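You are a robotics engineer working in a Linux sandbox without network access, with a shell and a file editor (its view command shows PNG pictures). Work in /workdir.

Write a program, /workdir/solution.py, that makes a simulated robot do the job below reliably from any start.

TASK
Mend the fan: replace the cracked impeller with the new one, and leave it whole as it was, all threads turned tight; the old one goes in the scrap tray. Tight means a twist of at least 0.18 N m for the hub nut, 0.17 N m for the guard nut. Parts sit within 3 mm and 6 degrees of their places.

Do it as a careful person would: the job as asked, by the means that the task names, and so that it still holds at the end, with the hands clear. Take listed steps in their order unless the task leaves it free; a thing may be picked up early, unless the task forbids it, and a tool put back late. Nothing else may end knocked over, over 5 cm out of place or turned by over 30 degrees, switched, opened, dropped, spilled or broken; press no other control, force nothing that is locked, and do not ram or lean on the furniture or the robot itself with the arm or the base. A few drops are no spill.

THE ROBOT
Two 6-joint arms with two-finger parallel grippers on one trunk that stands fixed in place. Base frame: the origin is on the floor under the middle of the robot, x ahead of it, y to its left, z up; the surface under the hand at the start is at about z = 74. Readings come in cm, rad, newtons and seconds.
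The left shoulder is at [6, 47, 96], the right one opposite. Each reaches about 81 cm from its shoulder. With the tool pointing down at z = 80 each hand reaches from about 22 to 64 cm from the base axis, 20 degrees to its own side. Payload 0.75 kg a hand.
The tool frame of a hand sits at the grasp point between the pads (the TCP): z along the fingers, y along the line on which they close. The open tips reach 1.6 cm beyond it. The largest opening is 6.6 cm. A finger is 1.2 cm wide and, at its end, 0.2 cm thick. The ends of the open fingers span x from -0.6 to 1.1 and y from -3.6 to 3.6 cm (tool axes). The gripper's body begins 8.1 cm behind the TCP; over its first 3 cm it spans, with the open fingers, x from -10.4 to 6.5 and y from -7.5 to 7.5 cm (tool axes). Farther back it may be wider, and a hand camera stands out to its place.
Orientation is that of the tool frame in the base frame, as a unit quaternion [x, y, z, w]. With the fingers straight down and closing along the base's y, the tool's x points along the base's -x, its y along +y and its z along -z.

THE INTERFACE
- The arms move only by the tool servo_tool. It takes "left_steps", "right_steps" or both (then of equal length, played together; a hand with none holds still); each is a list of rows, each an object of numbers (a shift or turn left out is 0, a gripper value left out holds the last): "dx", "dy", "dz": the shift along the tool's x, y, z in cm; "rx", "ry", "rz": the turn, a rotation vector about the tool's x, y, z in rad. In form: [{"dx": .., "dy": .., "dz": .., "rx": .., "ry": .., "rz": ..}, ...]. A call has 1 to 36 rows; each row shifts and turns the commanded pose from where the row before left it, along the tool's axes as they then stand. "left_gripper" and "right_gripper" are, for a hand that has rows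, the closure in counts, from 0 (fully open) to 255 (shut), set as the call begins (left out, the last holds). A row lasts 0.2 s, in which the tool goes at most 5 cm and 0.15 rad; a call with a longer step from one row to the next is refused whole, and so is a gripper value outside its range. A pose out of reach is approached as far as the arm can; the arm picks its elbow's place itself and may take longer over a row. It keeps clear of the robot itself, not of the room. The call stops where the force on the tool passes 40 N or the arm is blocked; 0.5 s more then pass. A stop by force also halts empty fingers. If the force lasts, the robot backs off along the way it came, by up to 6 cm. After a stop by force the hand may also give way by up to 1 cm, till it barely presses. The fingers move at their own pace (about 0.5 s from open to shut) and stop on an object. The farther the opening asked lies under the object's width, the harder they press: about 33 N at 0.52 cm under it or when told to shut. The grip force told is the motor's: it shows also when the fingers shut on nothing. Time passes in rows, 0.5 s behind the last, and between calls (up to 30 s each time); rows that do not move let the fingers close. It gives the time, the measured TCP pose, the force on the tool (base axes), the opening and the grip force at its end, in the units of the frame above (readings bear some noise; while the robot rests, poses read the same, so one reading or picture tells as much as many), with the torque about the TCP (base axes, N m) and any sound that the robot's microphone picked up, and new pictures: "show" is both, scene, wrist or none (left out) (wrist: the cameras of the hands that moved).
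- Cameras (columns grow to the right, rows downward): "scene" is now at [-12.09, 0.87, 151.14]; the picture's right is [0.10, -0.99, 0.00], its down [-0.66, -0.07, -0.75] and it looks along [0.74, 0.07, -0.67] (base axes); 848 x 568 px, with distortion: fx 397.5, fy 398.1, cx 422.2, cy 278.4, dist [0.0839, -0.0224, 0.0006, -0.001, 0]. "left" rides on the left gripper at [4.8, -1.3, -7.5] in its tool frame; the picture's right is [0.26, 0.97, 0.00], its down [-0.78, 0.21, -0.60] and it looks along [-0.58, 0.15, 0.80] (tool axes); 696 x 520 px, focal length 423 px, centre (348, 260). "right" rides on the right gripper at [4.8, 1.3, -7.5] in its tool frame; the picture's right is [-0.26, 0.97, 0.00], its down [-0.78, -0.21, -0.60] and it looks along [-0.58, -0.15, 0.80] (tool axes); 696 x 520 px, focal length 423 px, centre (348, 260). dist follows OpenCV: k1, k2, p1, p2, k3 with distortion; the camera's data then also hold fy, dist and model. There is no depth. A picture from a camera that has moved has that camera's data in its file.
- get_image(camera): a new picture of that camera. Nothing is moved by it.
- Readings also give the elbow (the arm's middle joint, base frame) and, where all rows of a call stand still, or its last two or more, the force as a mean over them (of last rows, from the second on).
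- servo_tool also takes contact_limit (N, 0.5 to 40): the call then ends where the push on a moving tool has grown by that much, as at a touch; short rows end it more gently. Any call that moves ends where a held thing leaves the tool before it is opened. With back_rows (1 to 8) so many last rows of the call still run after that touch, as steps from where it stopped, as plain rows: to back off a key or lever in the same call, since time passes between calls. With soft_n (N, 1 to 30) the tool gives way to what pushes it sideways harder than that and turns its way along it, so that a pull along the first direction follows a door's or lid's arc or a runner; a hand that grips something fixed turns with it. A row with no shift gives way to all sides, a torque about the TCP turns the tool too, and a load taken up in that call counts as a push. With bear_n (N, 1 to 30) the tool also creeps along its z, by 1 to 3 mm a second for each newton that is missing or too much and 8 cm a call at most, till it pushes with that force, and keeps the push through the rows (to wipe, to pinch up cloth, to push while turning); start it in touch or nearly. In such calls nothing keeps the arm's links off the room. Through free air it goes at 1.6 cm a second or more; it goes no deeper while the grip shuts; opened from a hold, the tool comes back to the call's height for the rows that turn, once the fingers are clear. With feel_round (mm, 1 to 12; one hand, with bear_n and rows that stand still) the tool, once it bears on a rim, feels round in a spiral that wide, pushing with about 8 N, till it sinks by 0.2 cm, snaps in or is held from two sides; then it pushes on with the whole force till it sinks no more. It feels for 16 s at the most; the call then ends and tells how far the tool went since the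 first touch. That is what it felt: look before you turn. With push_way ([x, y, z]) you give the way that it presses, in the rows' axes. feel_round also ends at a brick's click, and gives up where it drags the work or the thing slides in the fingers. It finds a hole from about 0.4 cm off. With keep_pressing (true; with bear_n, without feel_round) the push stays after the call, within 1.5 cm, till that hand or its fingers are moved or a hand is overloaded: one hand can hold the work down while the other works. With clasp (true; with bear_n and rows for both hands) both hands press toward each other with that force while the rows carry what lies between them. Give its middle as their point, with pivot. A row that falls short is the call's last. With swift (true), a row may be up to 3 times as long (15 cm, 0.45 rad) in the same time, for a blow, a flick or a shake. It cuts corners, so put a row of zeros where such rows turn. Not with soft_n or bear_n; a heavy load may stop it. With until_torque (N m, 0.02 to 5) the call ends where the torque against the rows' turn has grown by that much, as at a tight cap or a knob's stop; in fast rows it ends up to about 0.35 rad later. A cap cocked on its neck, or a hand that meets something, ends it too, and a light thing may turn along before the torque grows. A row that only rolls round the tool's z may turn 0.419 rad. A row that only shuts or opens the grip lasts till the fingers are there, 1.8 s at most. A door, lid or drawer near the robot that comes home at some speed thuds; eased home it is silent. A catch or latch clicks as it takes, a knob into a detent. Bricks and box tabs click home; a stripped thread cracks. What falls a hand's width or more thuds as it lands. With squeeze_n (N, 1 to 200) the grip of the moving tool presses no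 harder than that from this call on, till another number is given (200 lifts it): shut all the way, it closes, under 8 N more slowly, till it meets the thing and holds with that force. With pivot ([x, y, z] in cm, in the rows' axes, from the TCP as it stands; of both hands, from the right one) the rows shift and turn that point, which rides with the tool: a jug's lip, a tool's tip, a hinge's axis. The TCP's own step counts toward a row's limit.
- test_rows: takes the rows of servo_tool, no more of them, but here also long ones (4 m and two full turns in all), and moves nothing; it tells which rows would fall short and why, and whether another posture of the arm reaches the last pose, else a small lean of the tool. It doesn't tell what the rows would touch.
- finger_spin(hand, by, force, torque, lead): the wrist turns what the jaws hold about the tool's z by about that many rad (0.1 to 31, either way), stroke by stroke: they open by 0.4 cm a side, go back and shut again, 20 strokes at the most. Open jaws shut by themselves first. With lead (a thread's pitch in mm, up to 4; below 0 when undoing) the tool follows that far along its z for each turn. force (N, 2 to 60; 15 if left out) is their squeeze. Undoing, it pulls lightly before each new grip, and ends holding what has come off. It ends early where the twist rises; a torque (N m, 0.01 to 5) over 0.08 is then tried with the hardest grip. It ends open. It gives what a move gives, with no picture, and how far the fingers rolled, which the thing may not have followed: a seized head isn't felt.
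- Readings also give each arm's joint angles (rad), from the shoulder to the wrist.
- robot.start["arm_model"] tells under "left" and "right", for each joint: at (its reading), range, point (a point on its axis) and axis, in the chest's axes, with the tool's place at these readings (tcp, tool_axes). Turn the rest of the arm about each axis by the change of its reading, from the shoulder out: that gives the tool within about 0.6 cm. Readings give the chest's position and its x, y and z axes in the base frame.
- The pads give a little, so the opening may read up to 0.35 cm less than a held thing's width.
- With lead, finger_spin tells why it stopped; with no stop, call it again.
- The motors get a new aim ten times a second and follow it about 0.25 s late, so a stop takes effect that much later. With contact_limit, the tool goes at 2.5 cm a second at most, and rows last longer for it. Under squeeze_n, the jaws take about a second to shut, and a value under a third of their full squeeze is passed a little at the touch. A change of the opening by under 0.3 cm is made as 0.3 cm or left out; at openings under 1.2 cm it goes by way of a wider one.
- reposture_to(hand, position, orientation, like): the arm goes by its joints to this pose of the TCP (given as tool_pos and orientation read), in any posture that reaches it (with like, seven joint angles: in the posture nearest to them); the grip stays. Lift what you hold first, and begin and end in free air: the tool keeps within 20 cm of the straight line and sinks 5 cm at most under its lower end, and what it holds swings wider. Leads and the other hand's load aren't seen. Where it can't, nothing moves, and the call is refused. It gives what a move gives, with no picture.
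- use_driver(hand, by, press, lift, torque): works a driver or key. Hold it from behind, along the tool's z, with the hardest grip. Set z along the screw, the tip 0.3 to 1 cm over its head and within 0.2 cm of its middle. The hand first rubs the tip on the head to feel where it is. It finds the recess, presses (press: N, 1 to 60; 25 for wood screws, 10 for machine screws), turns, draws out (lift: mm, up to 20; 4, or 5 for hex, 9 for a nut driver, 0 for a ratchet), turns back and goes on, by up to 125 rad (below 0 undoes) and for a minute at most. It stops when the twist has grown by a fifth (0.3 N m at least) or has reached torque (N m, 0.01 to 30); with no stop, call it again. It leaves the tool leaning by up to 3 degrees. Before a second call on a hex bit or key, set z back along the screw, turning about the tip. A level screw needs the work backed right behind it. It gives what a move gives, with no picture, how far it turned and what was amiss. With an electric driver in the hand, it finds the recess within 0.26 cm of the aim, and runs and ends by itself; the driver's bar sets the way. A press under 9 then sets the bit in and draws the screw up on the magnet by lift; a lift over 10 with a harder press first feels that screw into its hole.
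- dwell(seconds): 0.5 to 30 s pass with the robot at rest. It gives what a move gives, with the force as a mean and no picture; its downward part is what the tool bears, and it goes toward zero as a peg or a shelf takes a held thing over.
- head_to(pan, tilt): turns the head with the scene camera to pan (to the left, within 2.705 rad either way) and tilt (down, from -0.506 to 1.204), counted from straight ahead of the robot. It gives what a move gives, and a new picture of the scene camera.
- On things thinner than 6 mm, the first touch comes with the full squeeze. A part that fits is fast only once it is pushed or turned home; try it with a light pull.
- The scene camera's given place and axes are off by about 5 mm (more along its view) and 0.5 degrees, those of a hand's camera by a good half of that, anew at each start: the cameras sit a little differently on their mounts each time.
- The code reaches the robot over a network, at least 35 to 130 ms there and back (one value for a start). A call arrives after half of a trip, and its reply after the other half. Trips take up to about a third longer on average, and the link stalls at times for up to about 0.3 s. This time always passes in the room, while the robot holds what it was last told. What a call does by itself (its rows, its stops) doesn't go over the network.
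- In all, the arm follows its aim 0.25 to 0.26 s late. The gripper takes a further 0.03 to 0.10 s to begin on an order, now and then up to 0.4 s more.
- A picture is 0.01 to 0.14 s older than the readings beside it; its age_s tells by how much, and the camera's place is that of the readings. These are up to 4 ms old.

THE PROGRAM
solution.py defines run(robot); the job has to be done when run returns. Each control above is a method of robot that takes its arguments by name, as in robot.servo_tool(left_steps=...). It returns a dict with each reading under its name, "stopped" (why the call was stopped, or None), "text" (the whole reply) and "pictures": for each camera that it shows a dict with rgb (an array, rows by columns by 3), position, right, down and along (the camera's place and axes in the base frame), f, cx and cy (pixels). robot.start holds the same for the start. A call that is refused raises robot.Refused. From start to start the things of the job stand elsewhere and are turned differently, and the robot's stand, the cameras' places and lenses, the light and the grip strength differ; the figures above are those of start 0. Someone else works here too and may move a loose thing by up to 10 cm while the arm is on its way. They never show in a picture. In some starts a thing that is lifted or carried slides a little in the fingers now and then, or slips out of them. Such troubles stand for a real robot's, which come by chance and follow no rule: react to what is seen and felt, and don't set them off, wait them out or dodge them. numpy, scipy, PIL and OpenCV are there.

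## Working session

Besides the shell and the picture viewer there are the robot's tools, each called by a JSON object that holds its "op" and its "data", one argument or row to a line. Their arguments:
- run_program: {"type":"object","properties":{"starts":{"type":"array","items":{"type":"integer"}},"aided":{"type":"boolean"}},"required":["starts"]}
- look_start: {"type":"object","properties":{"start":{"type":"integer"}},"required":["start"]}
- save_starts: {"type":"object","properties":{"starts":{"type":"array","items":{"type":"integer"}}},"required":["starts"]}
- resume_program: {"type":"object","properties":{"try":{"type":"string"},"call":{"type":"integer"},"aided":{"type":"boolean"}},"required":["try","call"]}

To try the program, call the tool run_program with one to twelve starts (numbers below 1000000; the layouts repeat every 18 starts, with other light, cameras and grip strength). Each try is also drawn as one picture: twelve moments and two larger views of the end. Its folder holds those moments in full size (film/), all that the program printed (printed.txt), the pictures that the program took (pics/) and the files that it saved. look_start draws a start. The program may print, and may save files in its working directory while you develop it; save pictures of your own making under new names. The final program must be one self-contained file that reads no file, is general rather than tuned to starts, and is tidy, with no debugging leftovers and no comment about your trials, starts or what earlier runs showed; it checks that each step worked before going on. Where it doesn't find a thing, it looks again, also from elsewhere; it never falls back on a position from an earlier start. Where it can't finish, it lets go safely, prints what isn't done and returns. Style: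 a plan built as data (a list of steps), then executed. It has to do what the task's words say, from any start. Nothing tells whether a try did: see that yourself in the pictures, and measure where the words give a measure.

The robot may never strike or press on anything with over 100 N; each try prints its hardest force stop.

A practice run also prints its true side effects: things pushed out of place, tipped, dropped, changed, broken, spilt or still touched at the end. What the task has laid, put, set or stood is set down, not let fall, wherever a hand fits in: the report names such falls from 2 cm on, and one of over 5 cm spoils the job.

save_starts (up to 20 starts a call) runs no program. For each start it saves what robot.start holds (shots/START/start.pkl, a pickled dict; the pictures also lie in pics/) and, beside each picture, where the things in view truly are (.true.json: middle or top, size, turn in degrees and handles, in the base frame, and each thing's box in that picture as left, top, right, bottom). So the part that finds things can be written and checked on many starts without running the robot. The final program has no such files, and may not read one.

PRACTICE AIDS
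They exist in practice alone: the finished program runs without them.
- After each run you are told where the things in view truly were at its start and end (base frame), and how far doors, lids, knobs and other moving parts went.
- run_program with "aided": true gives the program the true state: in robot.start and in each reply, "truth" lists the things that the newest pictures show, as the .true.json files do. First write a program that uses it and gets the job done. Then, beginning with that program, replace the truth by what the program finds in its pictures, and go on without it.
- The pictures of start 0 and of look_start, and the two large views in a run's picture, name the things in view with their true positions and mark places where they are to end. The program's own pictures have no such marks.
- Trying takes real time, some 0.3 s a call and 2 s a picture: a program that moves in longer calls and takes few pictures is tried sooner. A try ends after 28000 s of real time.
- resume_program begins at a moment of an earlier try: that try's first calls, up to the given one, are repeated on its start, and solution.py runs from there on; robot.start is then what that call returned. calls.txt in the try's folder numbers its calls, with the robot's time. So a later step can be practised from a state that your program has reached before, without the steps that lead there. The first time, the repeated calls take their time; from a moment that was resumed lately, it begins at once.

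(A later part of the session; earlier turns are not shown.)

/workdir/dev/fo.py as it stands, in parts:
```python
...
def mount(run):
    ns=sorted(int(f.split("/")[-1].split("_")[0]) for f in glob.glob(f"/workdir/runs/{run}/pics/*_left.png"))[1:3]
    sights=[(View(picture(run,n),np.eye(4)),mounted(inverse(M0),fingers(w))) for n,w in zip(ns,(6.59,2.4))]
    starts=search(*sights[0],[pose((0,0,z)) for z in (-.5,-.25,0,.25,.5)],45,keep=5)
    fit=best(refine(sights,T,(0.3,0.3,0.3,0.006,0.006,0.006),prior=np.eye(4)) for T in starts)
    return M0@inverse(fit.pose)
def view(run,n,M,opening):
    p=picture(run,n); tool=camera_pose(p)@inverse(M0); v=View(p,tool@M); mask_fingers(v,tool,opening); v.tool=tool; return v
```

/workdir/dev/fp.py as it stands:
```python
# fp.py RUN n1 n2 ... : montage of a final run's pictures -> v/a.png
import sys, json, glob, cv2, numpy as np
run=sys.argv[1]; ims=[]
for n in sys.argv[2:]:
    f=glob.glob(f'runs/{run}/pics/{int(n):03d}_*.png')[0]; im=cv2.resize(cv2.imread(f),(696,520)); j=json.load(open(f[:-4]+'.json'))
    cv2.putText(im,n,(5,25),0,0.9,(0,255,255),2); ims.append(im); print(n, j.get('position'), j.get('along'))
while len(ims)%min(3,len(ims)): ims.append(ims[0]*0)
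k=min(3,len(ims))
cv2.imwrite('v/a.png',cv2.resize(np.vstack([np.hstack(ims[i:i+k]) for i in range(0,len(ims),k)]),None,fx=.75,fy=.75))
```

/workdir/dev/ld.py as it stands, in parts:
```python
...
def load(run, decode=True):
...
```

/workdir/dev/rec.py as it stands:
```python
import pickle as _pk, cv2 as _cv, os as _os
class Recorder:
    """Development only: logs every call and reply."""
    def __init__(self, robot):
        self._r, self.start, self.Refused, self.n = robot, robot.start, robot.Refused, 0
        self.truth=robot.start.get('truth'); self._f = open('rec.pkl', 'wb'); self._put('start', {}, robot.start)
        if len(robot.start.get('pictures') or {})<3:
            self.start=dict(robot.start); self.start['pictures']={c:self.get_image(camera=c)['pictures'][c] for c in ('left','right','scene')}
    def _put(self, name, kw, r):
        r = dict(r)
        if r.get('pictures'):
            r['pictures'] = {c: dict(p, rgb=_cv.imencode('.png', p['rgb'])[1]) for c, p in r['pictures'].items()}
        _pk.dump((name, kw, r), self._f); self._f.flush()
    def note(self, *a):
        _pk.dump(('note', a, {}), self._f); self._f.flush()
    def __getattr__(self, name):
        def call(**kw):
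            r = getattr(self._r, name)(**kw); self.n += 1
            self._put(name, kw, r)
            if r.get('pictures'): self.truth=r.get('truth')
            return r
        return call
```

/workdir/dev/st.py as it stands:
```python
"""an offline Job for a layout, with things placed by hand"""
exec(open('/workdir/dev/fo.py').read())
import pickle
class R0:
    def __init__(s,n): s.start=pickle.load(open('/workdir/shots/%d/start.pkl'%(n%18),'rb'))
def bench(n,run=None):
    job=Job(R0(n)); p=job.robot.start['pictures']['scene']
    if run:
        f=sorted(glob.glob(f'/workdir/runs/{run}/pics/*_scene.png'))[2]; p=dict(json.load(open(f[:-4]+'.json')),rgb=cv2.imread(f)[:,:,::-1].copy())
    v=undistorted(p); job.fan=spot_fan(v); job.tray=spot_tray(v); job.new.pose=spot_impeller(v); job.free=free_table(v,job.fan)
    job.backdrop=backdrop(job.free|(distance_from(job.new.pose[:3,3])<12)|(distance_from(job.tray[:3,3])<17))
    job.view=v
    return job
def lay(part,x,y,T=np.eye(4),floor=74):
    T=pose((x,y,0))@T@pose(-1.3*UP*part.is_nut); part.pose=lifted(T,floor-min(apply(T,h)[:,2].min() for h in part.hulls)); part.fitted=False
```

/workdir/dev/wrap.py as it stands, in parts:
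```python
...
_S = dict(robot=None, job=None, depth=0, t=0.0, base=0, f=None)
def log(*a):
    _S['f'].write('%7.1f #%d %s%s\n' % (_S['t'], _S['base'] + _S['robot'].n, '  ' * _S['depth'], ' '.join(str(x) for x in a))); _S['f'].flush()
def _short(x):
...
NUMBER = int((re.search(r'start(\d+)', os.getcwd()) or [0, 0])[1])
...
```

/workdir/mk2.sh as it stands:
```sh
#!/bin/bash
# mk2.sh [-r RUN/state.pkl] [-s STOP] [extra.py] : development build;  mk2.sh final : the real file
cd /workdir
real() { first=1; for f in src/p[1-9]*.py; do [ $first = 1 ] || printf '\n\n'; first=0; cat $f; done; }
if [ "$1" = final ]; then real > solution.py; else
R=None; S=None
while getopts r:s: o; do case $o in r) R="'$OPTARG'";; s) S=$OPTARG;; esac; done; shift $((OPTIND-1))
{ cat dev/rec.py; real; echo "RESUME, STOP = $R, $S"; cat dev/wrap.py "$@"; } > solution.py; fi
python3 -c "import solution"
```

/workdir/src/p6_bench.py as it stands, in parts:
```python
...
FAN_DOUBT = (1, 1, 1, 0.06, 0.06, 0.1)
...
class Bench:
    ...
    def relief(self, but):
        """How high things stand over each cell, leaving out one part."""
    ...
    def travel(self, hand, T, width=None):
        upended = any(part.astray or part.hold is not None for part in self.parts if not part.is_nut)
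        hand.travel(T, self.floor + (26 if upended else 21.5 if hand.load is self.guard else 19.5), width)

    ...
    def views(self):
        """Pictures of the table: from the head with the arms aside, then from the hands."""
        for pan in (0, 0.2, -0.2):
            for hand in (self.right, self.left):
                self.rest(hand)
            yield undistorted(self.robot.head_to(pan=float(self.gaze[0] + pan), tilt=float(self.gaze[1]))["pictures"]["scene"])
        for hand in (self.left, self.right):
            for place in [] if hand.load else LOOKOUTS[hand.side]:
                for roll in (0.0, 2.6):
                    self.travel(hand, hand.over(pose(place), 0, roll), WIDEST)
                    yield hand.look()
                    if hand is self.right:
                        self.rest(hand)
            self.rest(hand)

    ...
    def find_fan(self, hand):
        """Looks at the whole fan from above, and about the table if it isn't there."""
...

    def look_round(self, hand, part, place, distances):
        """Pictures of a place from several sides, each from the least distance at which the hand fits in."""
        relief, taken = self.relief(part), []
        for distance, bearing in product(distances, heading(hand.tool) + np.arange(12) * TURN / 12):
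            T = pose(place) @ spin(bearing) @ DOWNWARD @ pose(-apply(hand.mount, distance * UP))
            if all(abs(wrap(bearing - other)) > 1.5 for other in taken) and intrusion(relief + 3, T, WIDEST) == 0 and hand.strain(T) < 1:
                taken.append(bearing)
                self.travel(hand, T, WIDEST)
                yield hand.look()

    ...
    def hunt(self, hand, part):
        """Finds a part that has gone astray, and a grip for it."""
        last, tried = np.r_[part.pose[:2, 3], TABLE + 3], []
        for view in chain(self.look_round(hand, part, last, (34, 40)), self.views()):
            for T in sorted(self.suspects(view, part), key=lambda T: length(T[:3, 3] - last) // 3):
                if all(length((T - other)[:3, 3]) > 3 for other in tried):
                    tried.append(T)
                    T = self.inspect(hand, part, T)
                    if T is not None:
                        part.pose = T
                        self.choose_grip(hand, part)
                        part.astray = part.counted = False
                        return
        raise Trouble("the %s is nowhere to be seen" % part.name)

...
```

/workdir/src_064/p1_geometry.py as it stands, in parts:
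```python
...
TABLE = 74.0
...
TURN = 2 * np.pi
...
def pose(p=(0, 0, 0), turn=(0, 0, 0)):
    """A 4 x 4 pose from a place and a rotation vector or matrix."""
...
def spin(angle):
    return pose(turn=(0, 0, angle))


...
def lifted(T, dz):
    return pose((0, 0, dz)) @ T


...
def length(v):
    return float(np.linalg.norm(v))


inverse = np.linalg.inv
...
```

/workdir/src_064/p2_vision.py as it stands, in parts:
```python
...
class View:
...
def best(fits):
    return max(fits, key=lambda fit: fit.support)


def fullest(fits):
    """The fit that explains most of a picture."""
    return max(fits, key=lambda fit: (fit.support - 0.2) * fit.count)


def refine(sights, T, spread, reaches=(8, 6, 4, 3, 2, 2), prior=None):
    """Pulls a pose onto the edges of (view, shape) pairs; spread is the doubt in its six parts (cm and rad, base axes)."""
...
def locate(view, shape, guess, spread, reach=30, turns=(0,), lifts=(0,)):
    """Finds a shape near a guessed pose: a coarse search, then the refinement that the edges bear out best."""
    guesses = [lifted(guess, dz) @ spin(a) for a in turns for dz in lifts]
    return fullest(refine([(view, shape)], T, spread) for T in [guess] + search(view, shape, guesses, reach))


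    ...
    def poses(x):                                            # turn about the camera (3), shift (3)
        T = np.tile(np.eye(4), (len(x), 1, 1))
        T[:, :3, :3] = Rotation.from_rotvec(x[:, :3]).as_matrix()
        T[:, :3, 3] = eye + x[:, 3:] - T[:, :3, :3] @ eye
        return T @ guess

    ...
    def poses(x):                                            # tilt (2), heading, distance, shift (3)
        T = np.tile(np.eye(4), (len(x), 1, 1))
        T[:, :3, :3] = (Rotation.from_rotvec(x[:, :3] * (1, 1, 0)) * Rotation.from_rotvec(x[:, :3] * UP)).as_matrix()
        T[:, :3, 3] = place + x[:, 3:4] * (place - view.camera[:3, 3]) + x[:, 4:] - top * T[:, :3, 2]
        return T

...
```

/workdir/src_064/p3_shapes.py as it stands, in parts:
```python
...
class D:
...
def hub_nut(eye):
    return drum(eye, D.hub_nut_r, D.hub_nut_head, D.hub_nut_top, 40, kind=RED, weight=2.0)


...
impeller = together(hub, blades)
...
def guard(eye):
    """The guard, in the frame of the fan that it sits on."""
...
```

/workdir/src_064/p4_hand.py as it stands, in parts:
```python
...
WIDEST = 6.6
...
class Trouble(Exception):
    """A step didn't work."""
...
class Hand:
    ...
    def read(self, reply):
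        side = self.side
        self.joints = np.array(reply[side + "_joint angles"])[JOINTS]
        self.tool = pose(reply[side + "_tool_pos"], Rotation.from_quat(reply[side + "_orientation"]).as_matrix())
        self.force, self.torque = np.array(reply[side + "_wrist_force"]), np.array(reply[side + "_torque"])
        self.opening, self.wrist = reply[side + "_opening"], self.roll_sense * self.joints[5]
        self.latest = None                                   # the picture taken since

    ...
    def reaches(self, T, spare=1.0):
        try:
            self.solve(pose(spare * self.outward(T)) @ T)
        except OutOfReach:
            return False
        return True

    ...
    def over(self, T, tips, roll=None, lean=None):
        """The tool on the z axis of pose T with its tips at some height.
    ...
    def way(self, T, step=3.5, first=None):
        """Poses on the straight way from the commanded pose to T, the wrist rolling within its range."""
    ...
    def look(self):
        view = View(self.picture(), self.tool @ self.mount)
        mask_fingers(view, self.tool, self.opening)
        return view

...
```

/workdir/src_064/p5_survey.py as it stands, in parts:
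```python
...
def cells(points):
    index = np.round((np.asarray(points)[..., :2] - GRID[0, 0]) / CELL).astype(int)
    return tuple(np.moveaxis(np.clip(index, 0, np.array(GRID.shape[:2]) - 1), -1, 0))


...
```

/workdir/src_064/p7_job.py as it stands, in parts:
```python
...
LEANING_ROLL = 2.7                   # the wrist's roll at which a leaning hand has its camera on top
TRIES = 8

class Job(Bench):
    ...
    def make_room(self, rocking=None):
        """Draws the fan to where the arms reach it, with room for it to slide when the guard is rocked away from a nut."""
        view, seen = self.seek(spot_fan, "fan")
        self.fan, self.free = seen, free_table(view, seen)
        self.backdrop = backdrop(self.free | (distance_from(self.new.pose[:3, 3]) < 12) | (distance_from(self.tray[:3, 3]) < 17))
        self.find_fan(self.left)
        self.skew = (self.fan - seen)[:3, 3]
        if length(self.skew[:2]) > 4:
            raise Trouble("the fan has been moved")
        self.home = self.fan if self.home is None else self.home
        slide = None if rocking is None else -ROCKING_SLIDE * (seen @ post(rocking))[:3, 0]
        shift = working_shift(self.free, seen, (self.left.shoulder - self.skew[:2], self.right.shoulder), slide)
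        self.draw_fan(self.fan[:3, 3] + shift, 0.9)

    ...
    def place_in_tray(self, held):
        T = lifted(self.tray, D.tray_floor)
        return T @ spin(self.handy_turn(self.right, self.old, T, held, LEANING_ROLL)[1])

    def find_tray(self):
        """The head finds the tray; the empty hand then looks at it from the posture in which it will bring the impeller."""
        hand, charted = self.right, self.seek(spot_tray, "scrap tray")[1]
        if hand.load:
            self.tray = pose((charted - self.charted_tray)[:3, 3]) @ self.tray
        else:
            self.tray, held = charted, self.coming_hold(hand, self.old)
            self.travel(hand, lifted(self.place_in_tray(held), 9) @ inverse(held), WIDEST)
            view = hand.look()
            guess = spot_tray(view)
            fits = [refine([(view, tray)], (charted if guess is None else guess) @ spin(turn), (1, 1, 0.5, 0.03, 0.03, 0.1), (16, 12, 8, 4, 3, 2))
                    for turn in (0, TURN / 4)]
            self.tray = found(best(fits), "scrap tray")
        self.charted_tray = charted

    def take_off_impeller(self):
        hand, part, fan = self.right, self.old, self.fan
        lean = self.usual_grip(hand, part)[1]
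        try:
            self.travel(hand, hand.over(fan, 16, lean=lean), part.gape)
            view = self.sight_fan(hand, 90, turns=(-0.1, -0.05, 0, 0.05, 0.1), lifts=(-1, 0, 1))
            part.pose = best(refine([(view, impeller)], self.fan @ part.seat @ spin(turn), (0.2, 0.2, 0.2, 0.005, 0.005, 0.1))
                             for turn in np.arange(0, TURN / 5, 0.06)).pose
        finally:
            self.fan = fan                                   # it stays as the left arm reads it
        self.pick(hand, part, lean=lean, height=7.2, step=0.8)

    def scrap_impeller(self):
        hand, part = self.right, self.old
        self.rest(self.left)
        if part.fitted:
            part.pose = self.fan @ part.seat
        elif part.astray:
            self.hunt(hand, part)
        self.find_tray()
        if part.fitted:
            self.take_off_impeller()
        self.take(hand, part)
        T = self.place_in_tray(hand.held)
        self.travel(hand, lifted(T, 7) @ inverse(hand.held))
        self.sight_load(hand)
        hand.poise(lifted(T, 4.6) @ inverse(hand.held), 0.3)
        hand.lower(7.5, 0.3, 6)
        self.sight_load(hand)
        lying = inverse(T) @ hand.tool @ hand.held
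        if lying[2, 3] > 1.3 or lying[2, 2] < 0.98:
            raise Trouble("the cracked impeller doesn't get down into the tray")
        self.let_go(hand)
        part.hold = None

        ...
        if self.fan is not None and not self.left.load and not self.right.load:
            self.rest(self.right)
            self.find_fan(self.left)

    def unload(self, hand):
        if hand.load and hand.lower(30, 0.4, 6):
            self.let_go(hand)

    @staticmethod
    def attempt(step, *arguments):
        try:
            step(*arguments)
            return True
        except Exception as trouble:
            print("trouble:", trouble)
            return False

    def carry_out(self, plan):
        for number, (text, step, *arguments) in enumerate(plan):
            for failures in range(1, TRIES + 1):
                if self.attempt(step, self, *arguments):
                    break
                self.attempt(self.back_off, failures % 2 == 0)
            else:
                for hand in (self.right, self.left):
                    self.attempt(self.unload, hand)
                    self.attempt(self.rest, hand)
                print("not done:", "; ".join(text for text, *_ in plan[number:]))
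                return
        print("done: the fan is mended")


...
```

```bash
cd /workdir && ls runs/064_start89/pics | grep png | awk -F_ '$1>1770&&$1<1876{printf "%s ",$1}' ; echo; python3 - <<'EOF'
import glob,json
for run,a,b in (('95',880,1200),):
    fs=sorted(glob.glob('/workdir/runs/064_start%s/pics/*.json'%run),key=lambda f:int(f.split('/')[-1].split('_')[0]))
    L=[(int(f.split('/')[-1].split('_')[0]),json.load(open(f))['position']) for f in fs]
    for (n,p),(m,q) in zip(L,L[1:]):
        if a<n<b and m-n>15: print(run,n,m,p)
EOF
```

```text
1785 1790 1793 1796 1799 1802 1805 1808 1811 1814 1816 1819 1822 1825 1835 1838 1841 1845 1873 1875 
95 1110 1134 [25.59, 4.24, 96.49]
```

```bash
cd /workdir && ls runs/064_start95/pics | grep png | awk -F_ '$1>1085&&$1<1165{printf "%s ",$1}'; sed -n 1790,1845p runs/064_start89/calls.txt | awk '{printf "%s:%s:%s ", $1,$2,substr($4,1,3)}'; python3 dev/fp.py 064_start89 1825 1835 1838 1841 1845 1873 | cut -c1-100
```

```text
1088 1090 1093 1096 1101 1104 1107 1110 1134 1137 1141 1148 1150 1152 1154 1161 1790:2597.9:ser 1791:2601.2:ser 1792:2604.6:ser 1793:2607.9:ser 1794:2611.3:ser 1795:2614.7:ser 1796:2618.0:ser 1797:2621.4:ser 1798:2622.9:ser 1799:2631.0:ser 1800:2631.0:get 1801:2633.3:ser 1802:2633.4:get 1803:2637.4:ser 1804:2637.5:get 1805:2641.0:ser 1806:2641.1:get 1807:2657.7:ser 1808:2658.7:ser 1809:2658.8:get 1810:2666.6:ser 1811:2668.4:ser 1812:2668.4:get 1813:2675.3:ser 1814:2675.4:get 1815:2680.3:ser 1816:2680.3:get 1817:2683.2:ser 1818:2683.2:get 1819:2685.6:ser 1820:2685.6:get 1821:2691.7:ser 1822:2691.8:get 1823:2699.8:ser 1824:2700.9:ser 1825:2701.0:get 1826:2714.6:ser 1827:2715.7:hea 1828:2717.0:hea 1829:2718.5:hea 1830:2720.2:ser 1831:2720.2:get 1832:2724.7:ser 1833:2724.8:get 1834:2729.3:ser 1835:2729.3:get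 1836:2734.0:ser 1837:2734.1:get 1838:2738.2:ser 1839:2738.2:get 1840:2743.8:ser 1841:2743.8:get 1842:2748.3:ser 1843:2748.4:get 1844:2753.6:ser 1845:2753.6:get 1825 [49.46, 6.84, 95.9] [-0.5118, 0.1706, -0.842]
1835 [49.49, 8.15, 96.95] [-0.5492, 0.049, -0.8342]
1838 [47.41, 4.28, 99.83] [-0.3236, 0.4874, -0.811]
1841 [45.03, 3.33, 99.05] [0.0098, 0.6031, -0.7977]
1845 [45.28, 3.11, 96.35] [0.0178, 0.6018, -0.7984]
1873 [53.65, 26.87, 103.12] [-0.2763, -0.5335, -0.7995]
```

View /workdir/v/a.png

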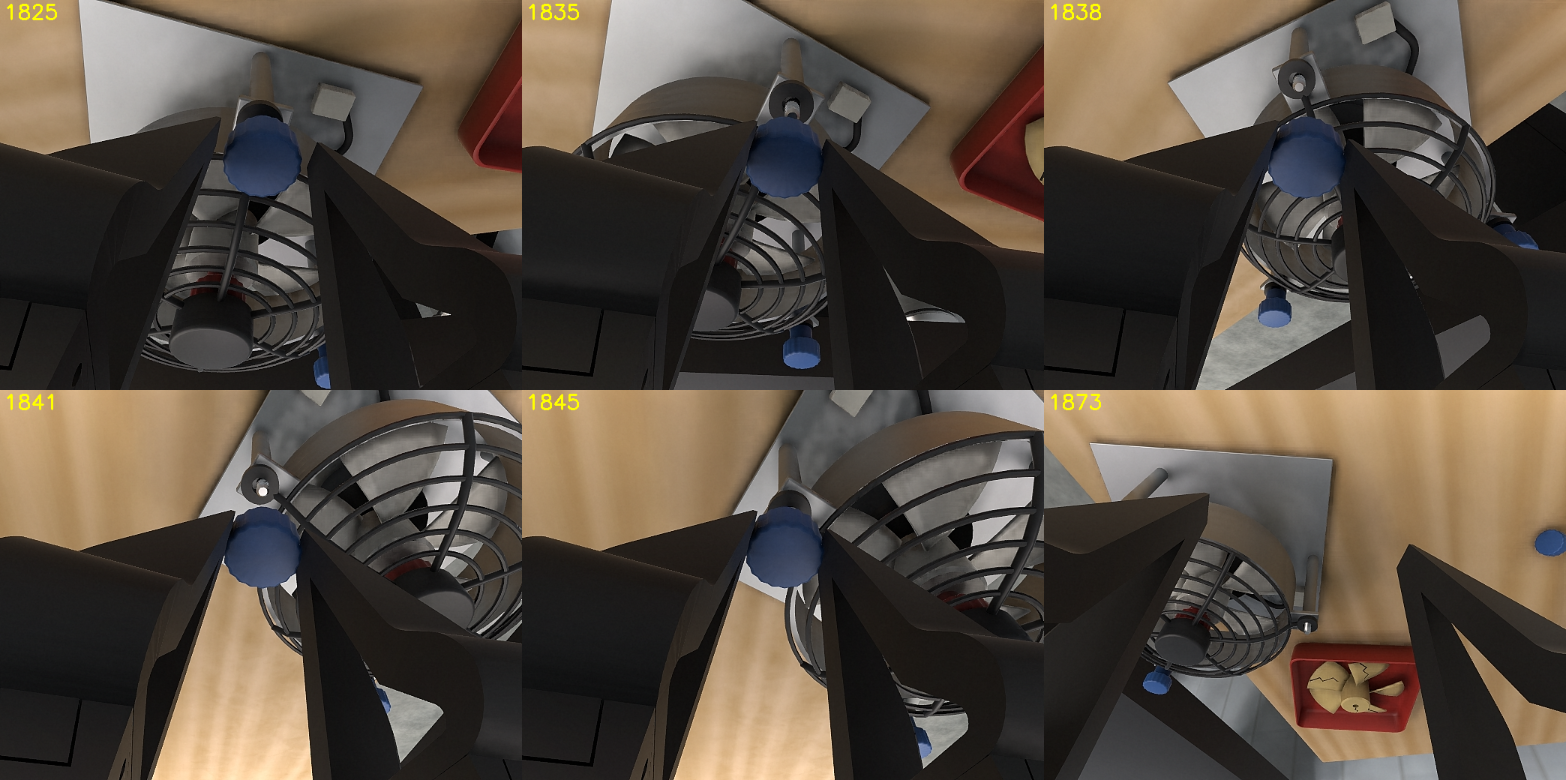

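```bash
cd /workdir && cat > /tmp/t10.py <<'EOF'
exec(open('/workdir/dev/st.py').read())
job=bench(89); h=job.left
for lean in (0,.3,.5,.7,.8,.9,1.0,1.1):
    for r in np.arange(60,90,.5):
        T=pose((6+r*.82,47-r*.573,74))
        if not h.reaches(h.over(T,0.7,lean=lean),0.3): break
    print(lean,r,end='; ')
print()
# the seat check on the pictures that the left hand took over the fan
for n,k,xy,hd in ((93,643,(33,8.2),3),(92,654,(34.4,10),-21),(92,689,(34.4,10),-21)):
    run='064_start%d'%n; M=mount(run); job=bench(n,run); v=view(run,k,M,3.2)
    job.guard.fitted=job.hub_nut.fitted=job.old.fitted=False
    f=fullest([locate(v,frame,pose((*xy,74))@spin(np.radians(hd)),FAN_DOUBT,72,(-.08,0,.08),(-1,0,1))]); print(n,f.support,f.pose[:3,3])
    for dz in (0,.5,1,2,4):
        for sp in ((0.1,0.1,0.1,0.003,0.003,0.1),):
            fit=best(refine([(v,impeller)],f.pose@pose((0,0,D.hub_foot+dz))@spin(t),sp) for t in np.arange(0,TURN/5,.06))
            print('  dz',dz,round(fit.support,2),fit.count,(inverse(f.pose)@fit.pose)[:3,3]-[0,0,D.hub_foot],end='')
    print()
EOF
python3 /tmp/t10.py
```

```text
0 60.5; 0.3 66.5; 0.5 70.0; 0.7 73.5; 0.8 74.5; 0.9 75.5; 1.0 76.5; 1.1 77.0; 
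93 0.8750081086978146 [32.5   9.31 73.76]
  dz 0 0.8 189 [-0.05 -0.01  0.22]  dz 0.5 0.82 188 [-0.09  0.01  0.5 ]  dz 1 0.81 187 [-0.11  0.04  0.72]  dz 2 0.59 181 [-0.27  0.18  1.92]  dz 4 0.29 186 [-0.29  0.27  4.01]
92 0.8909701216910229 [35.04 12.04 73.86]
  dz 0 0.91 193 [-0.05  0.    0.4 ]  dz 0.5 0.91 193 [-0.1   0.01  0.55]  dz 1 0.91 193 [-0.11  0.01  0.63]  dz 2 0.53 193 [-0.25  0.07  1.36]  dz 4 0.23 184 [-0.15 -0.17  4.06]
92 0.9343324988660016 [35.06 12.07 73.81]
  dz 0 0.92 197 [-0.08  0.02  0.45]  dz 0.5 0.92 197 [-0.09  0.03  0.53]  dz 1 0.91 197 [-0.12  0.04  0.63]  dz 2 0.61 195 [-0.26  0.11  1.31]  dz 4 0.25 190 [ 0.14 -0.29  4.14]
```

```bash
cd /workdir && python3 - <<'EOF'
p='src/p6_bench.py'; s=open(p).read()
old='''    def look_round(self, hand, part, place, distances):'''
new='''    def impeller_on_shaft(self, view, doubt):
        return best(refine([(view, impeller)], self.fan @ self.old.seat @ spin(turn), (doubt, doubt, doubt, 0.005, 0.005, 0.1))
                    for turn in np.arange(0, TURN / 5, 0.06))

    def check_shaft(self, view):
        """An impeller that slips out over the fan may fall straight back on its seat."""
        for part in () if self.old.fitted or self.new.fitted else (self.old, self.new):
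            if part.astray and self.impeller_on_shaft(view, 0.1).support > 0.7:
                part.fitted, part.astray, part.hold = True, False, None
                return

    def look_round(self, hand, part, place, distances):'''
s=s.replace(old,new)
old='''        last, tried = np.r_[part.pose[:2, 3], TABLE + 3], []
'''
new='''        last, tried = np.r_[part.pose[:2, 3], min(self.relief(part)[cells(part.pose[:3, 3])] + 3, TABLE + 10)], []
'''
assert old in s; s=s.replace(old,new); open(p,'w').write(s)

p='src/p7_job.py'; s=open(p).read()
old='''            part.pose = best(refine([(view, impeller)], self.fan @ part.seat @ spin(turn), (0.2, 0.2, 0.2, 0.005, 0.005, 0.1))
                             for turn in np.arange(0, TURN / 5, 0.06)).pose
'''
new='''            part.pose = self.impeller_on_shaft(view, 0.2).pose
'''
assert old in s; s=s.replace(old,new)
old='''            self.travel(hand, lifted(self.place_in_tray(held), 9) @ inverse(held), WIDEST)
            view = hand.look()
'''
new='''            if self.old.hold is None:
                self.travel(hand, lifted(self.place_in_tray(held), 9) @ inverse(held), WIDEST)
                view = hand.look()
            else:
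                view = next(self.look_round(hand, self.old, charted[:3, 3], (30, 36)))
'''
assert old in s; s=s.replace(old,new)
old='''        """The head finds the tray; the empty hand then looks at it from the posture in which it will bring the impeller."""'''
new='''        """The head finds the tray; the empty hand then looks at it, if it can from the posture in which it will bring the impeller."""'''
assert old in s; s=s.replace(old,new)
old='''        lying = inverse(T) @ hand.tool @ hand.held
        if lying[2, 3] > 1.3 or lying[2, 2] < 0.98:
'''
new='''        lying = hand.tool @ hand.held
        if lying[2, 3] > max(T[2, 3], TABLE) + 1.3 or lying[2, 2] < 0.97:
'''
assert old in s; s=s.replace(old,new)
old='''            self.find_fan(self.left)

    def unload('''
new='''            self.check_shaft(self.find_fan(self.left))

    def unload('''
assert old in s; s=s.replace(old,new)
old=s[s.index('    @staticmethod\n    def attempt('):s.index('                for hand in (self.right, self.left):\n                    self.attempt(self.unload')]
new='''    @staticmethod
    def attempt(step, *arguments):
        """Gives what went wrong, if anything did."""
        try:
            step(*arguments)
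        except Exception as trouble:
            print("trouble:", trouble)
            return repr(trouble)[:50]

    def carry_out(self, plan):
        for number, (text, step, *arguments) in enumerate(plan):
            troubles = []
            for _ in range(TRIES):
                troubles.append(self.attempt(step, self, *arguments))
                if troubles[-1] is None:
                    break
                self.attempt(self.back_off, troubles.count(troubles[-1]) % 2 == 0)
            else:
'''
s=s.replace(old,new); s=s.replace('TRIES = 8','TRIES = 12'); open(p,'w').write(s)
EOF
grep -n "attempt" dev/*.py | head; grep -n "TABLE *=" src/*
```

```text
dev/wrap.py:69:    if _n.startswith('_') or _n in ('carry_out', 'attempt', 'fan_shape', 'grasp', 'grip_height', 'check_grip', 'views', 'travel', 'rest', 'loose', 'relief', 'usual_grip', 'coming_hold', 'look_round', 'place_in_tray', 'grips') or not callable(getattr(Job, _n)): continue
dev/xf.py:21:        if job.attempt(job.raise_guard_nuts): break
src/p1_geometry.py:10:TABLE = 74.0
```

```bash
cd /workdir && cat > dev/xe.py <<'EOF'


# ---- development only: lets guard and impellers fall at a random point of their carries
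_rng = np.random.default_rng(NUMBER); _play = Hand.play
_DROPS = [(3, 'hover'), (5, 'scrap_impeller'), (6, 'bring'), (3, 'bring')]
def _dropping(hand, poses, width=None):
    job, part, f, callers = _S['job'], hand.load, sys._getframe(1), []
    top = f.f_code.co_name
    while f and len(callers) < 2:
        if f.f_code.co_name not in ('wrapped', 'travel'): callers.append(f.f_code.co_name)
        f = f.f_back
    key = part and (job.parts.index(part), callers[0])
    if top == 'travel' and key in _DROPS and part.hold is None and len(poses) > 4:
        _DROPS.remove(key); way = np.cumsum([length((a - b)[:3, 3]) for a, b in zip(poses, [hand.aim] + poses)])
        k = int(np.clip(np.searchsorted(way, _rng.uniform(0.05, 0.95) * way[-1]), 1, len(poses) - 1))
        _play(hand, poses[:k]); hand.load = None; _play(hand, poses[k:k + 2], part.width + 0.5)
        part.pose, part.astray = hand.tool @ hand.held, True; _play(hand, [hand.aim], 0)
        log('DROP', _short(part), hand.tool[:3, 3], 'from fan %.0f' % length((hand.tool - job.fan)[:2, 3])); raise Trouble('DROP %s' % _short(part))
    return _play(hand, poses, width)
Hand.play = _dropping
EOF
sed -i "s/'place_in_tray', 'grips')/'place_in_tray', 'grips', 'impeller_on_shaft')/" dev/wrap.py; ./mk2.sh -s 18 dev/xe.py
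```

```text
(no output)
```

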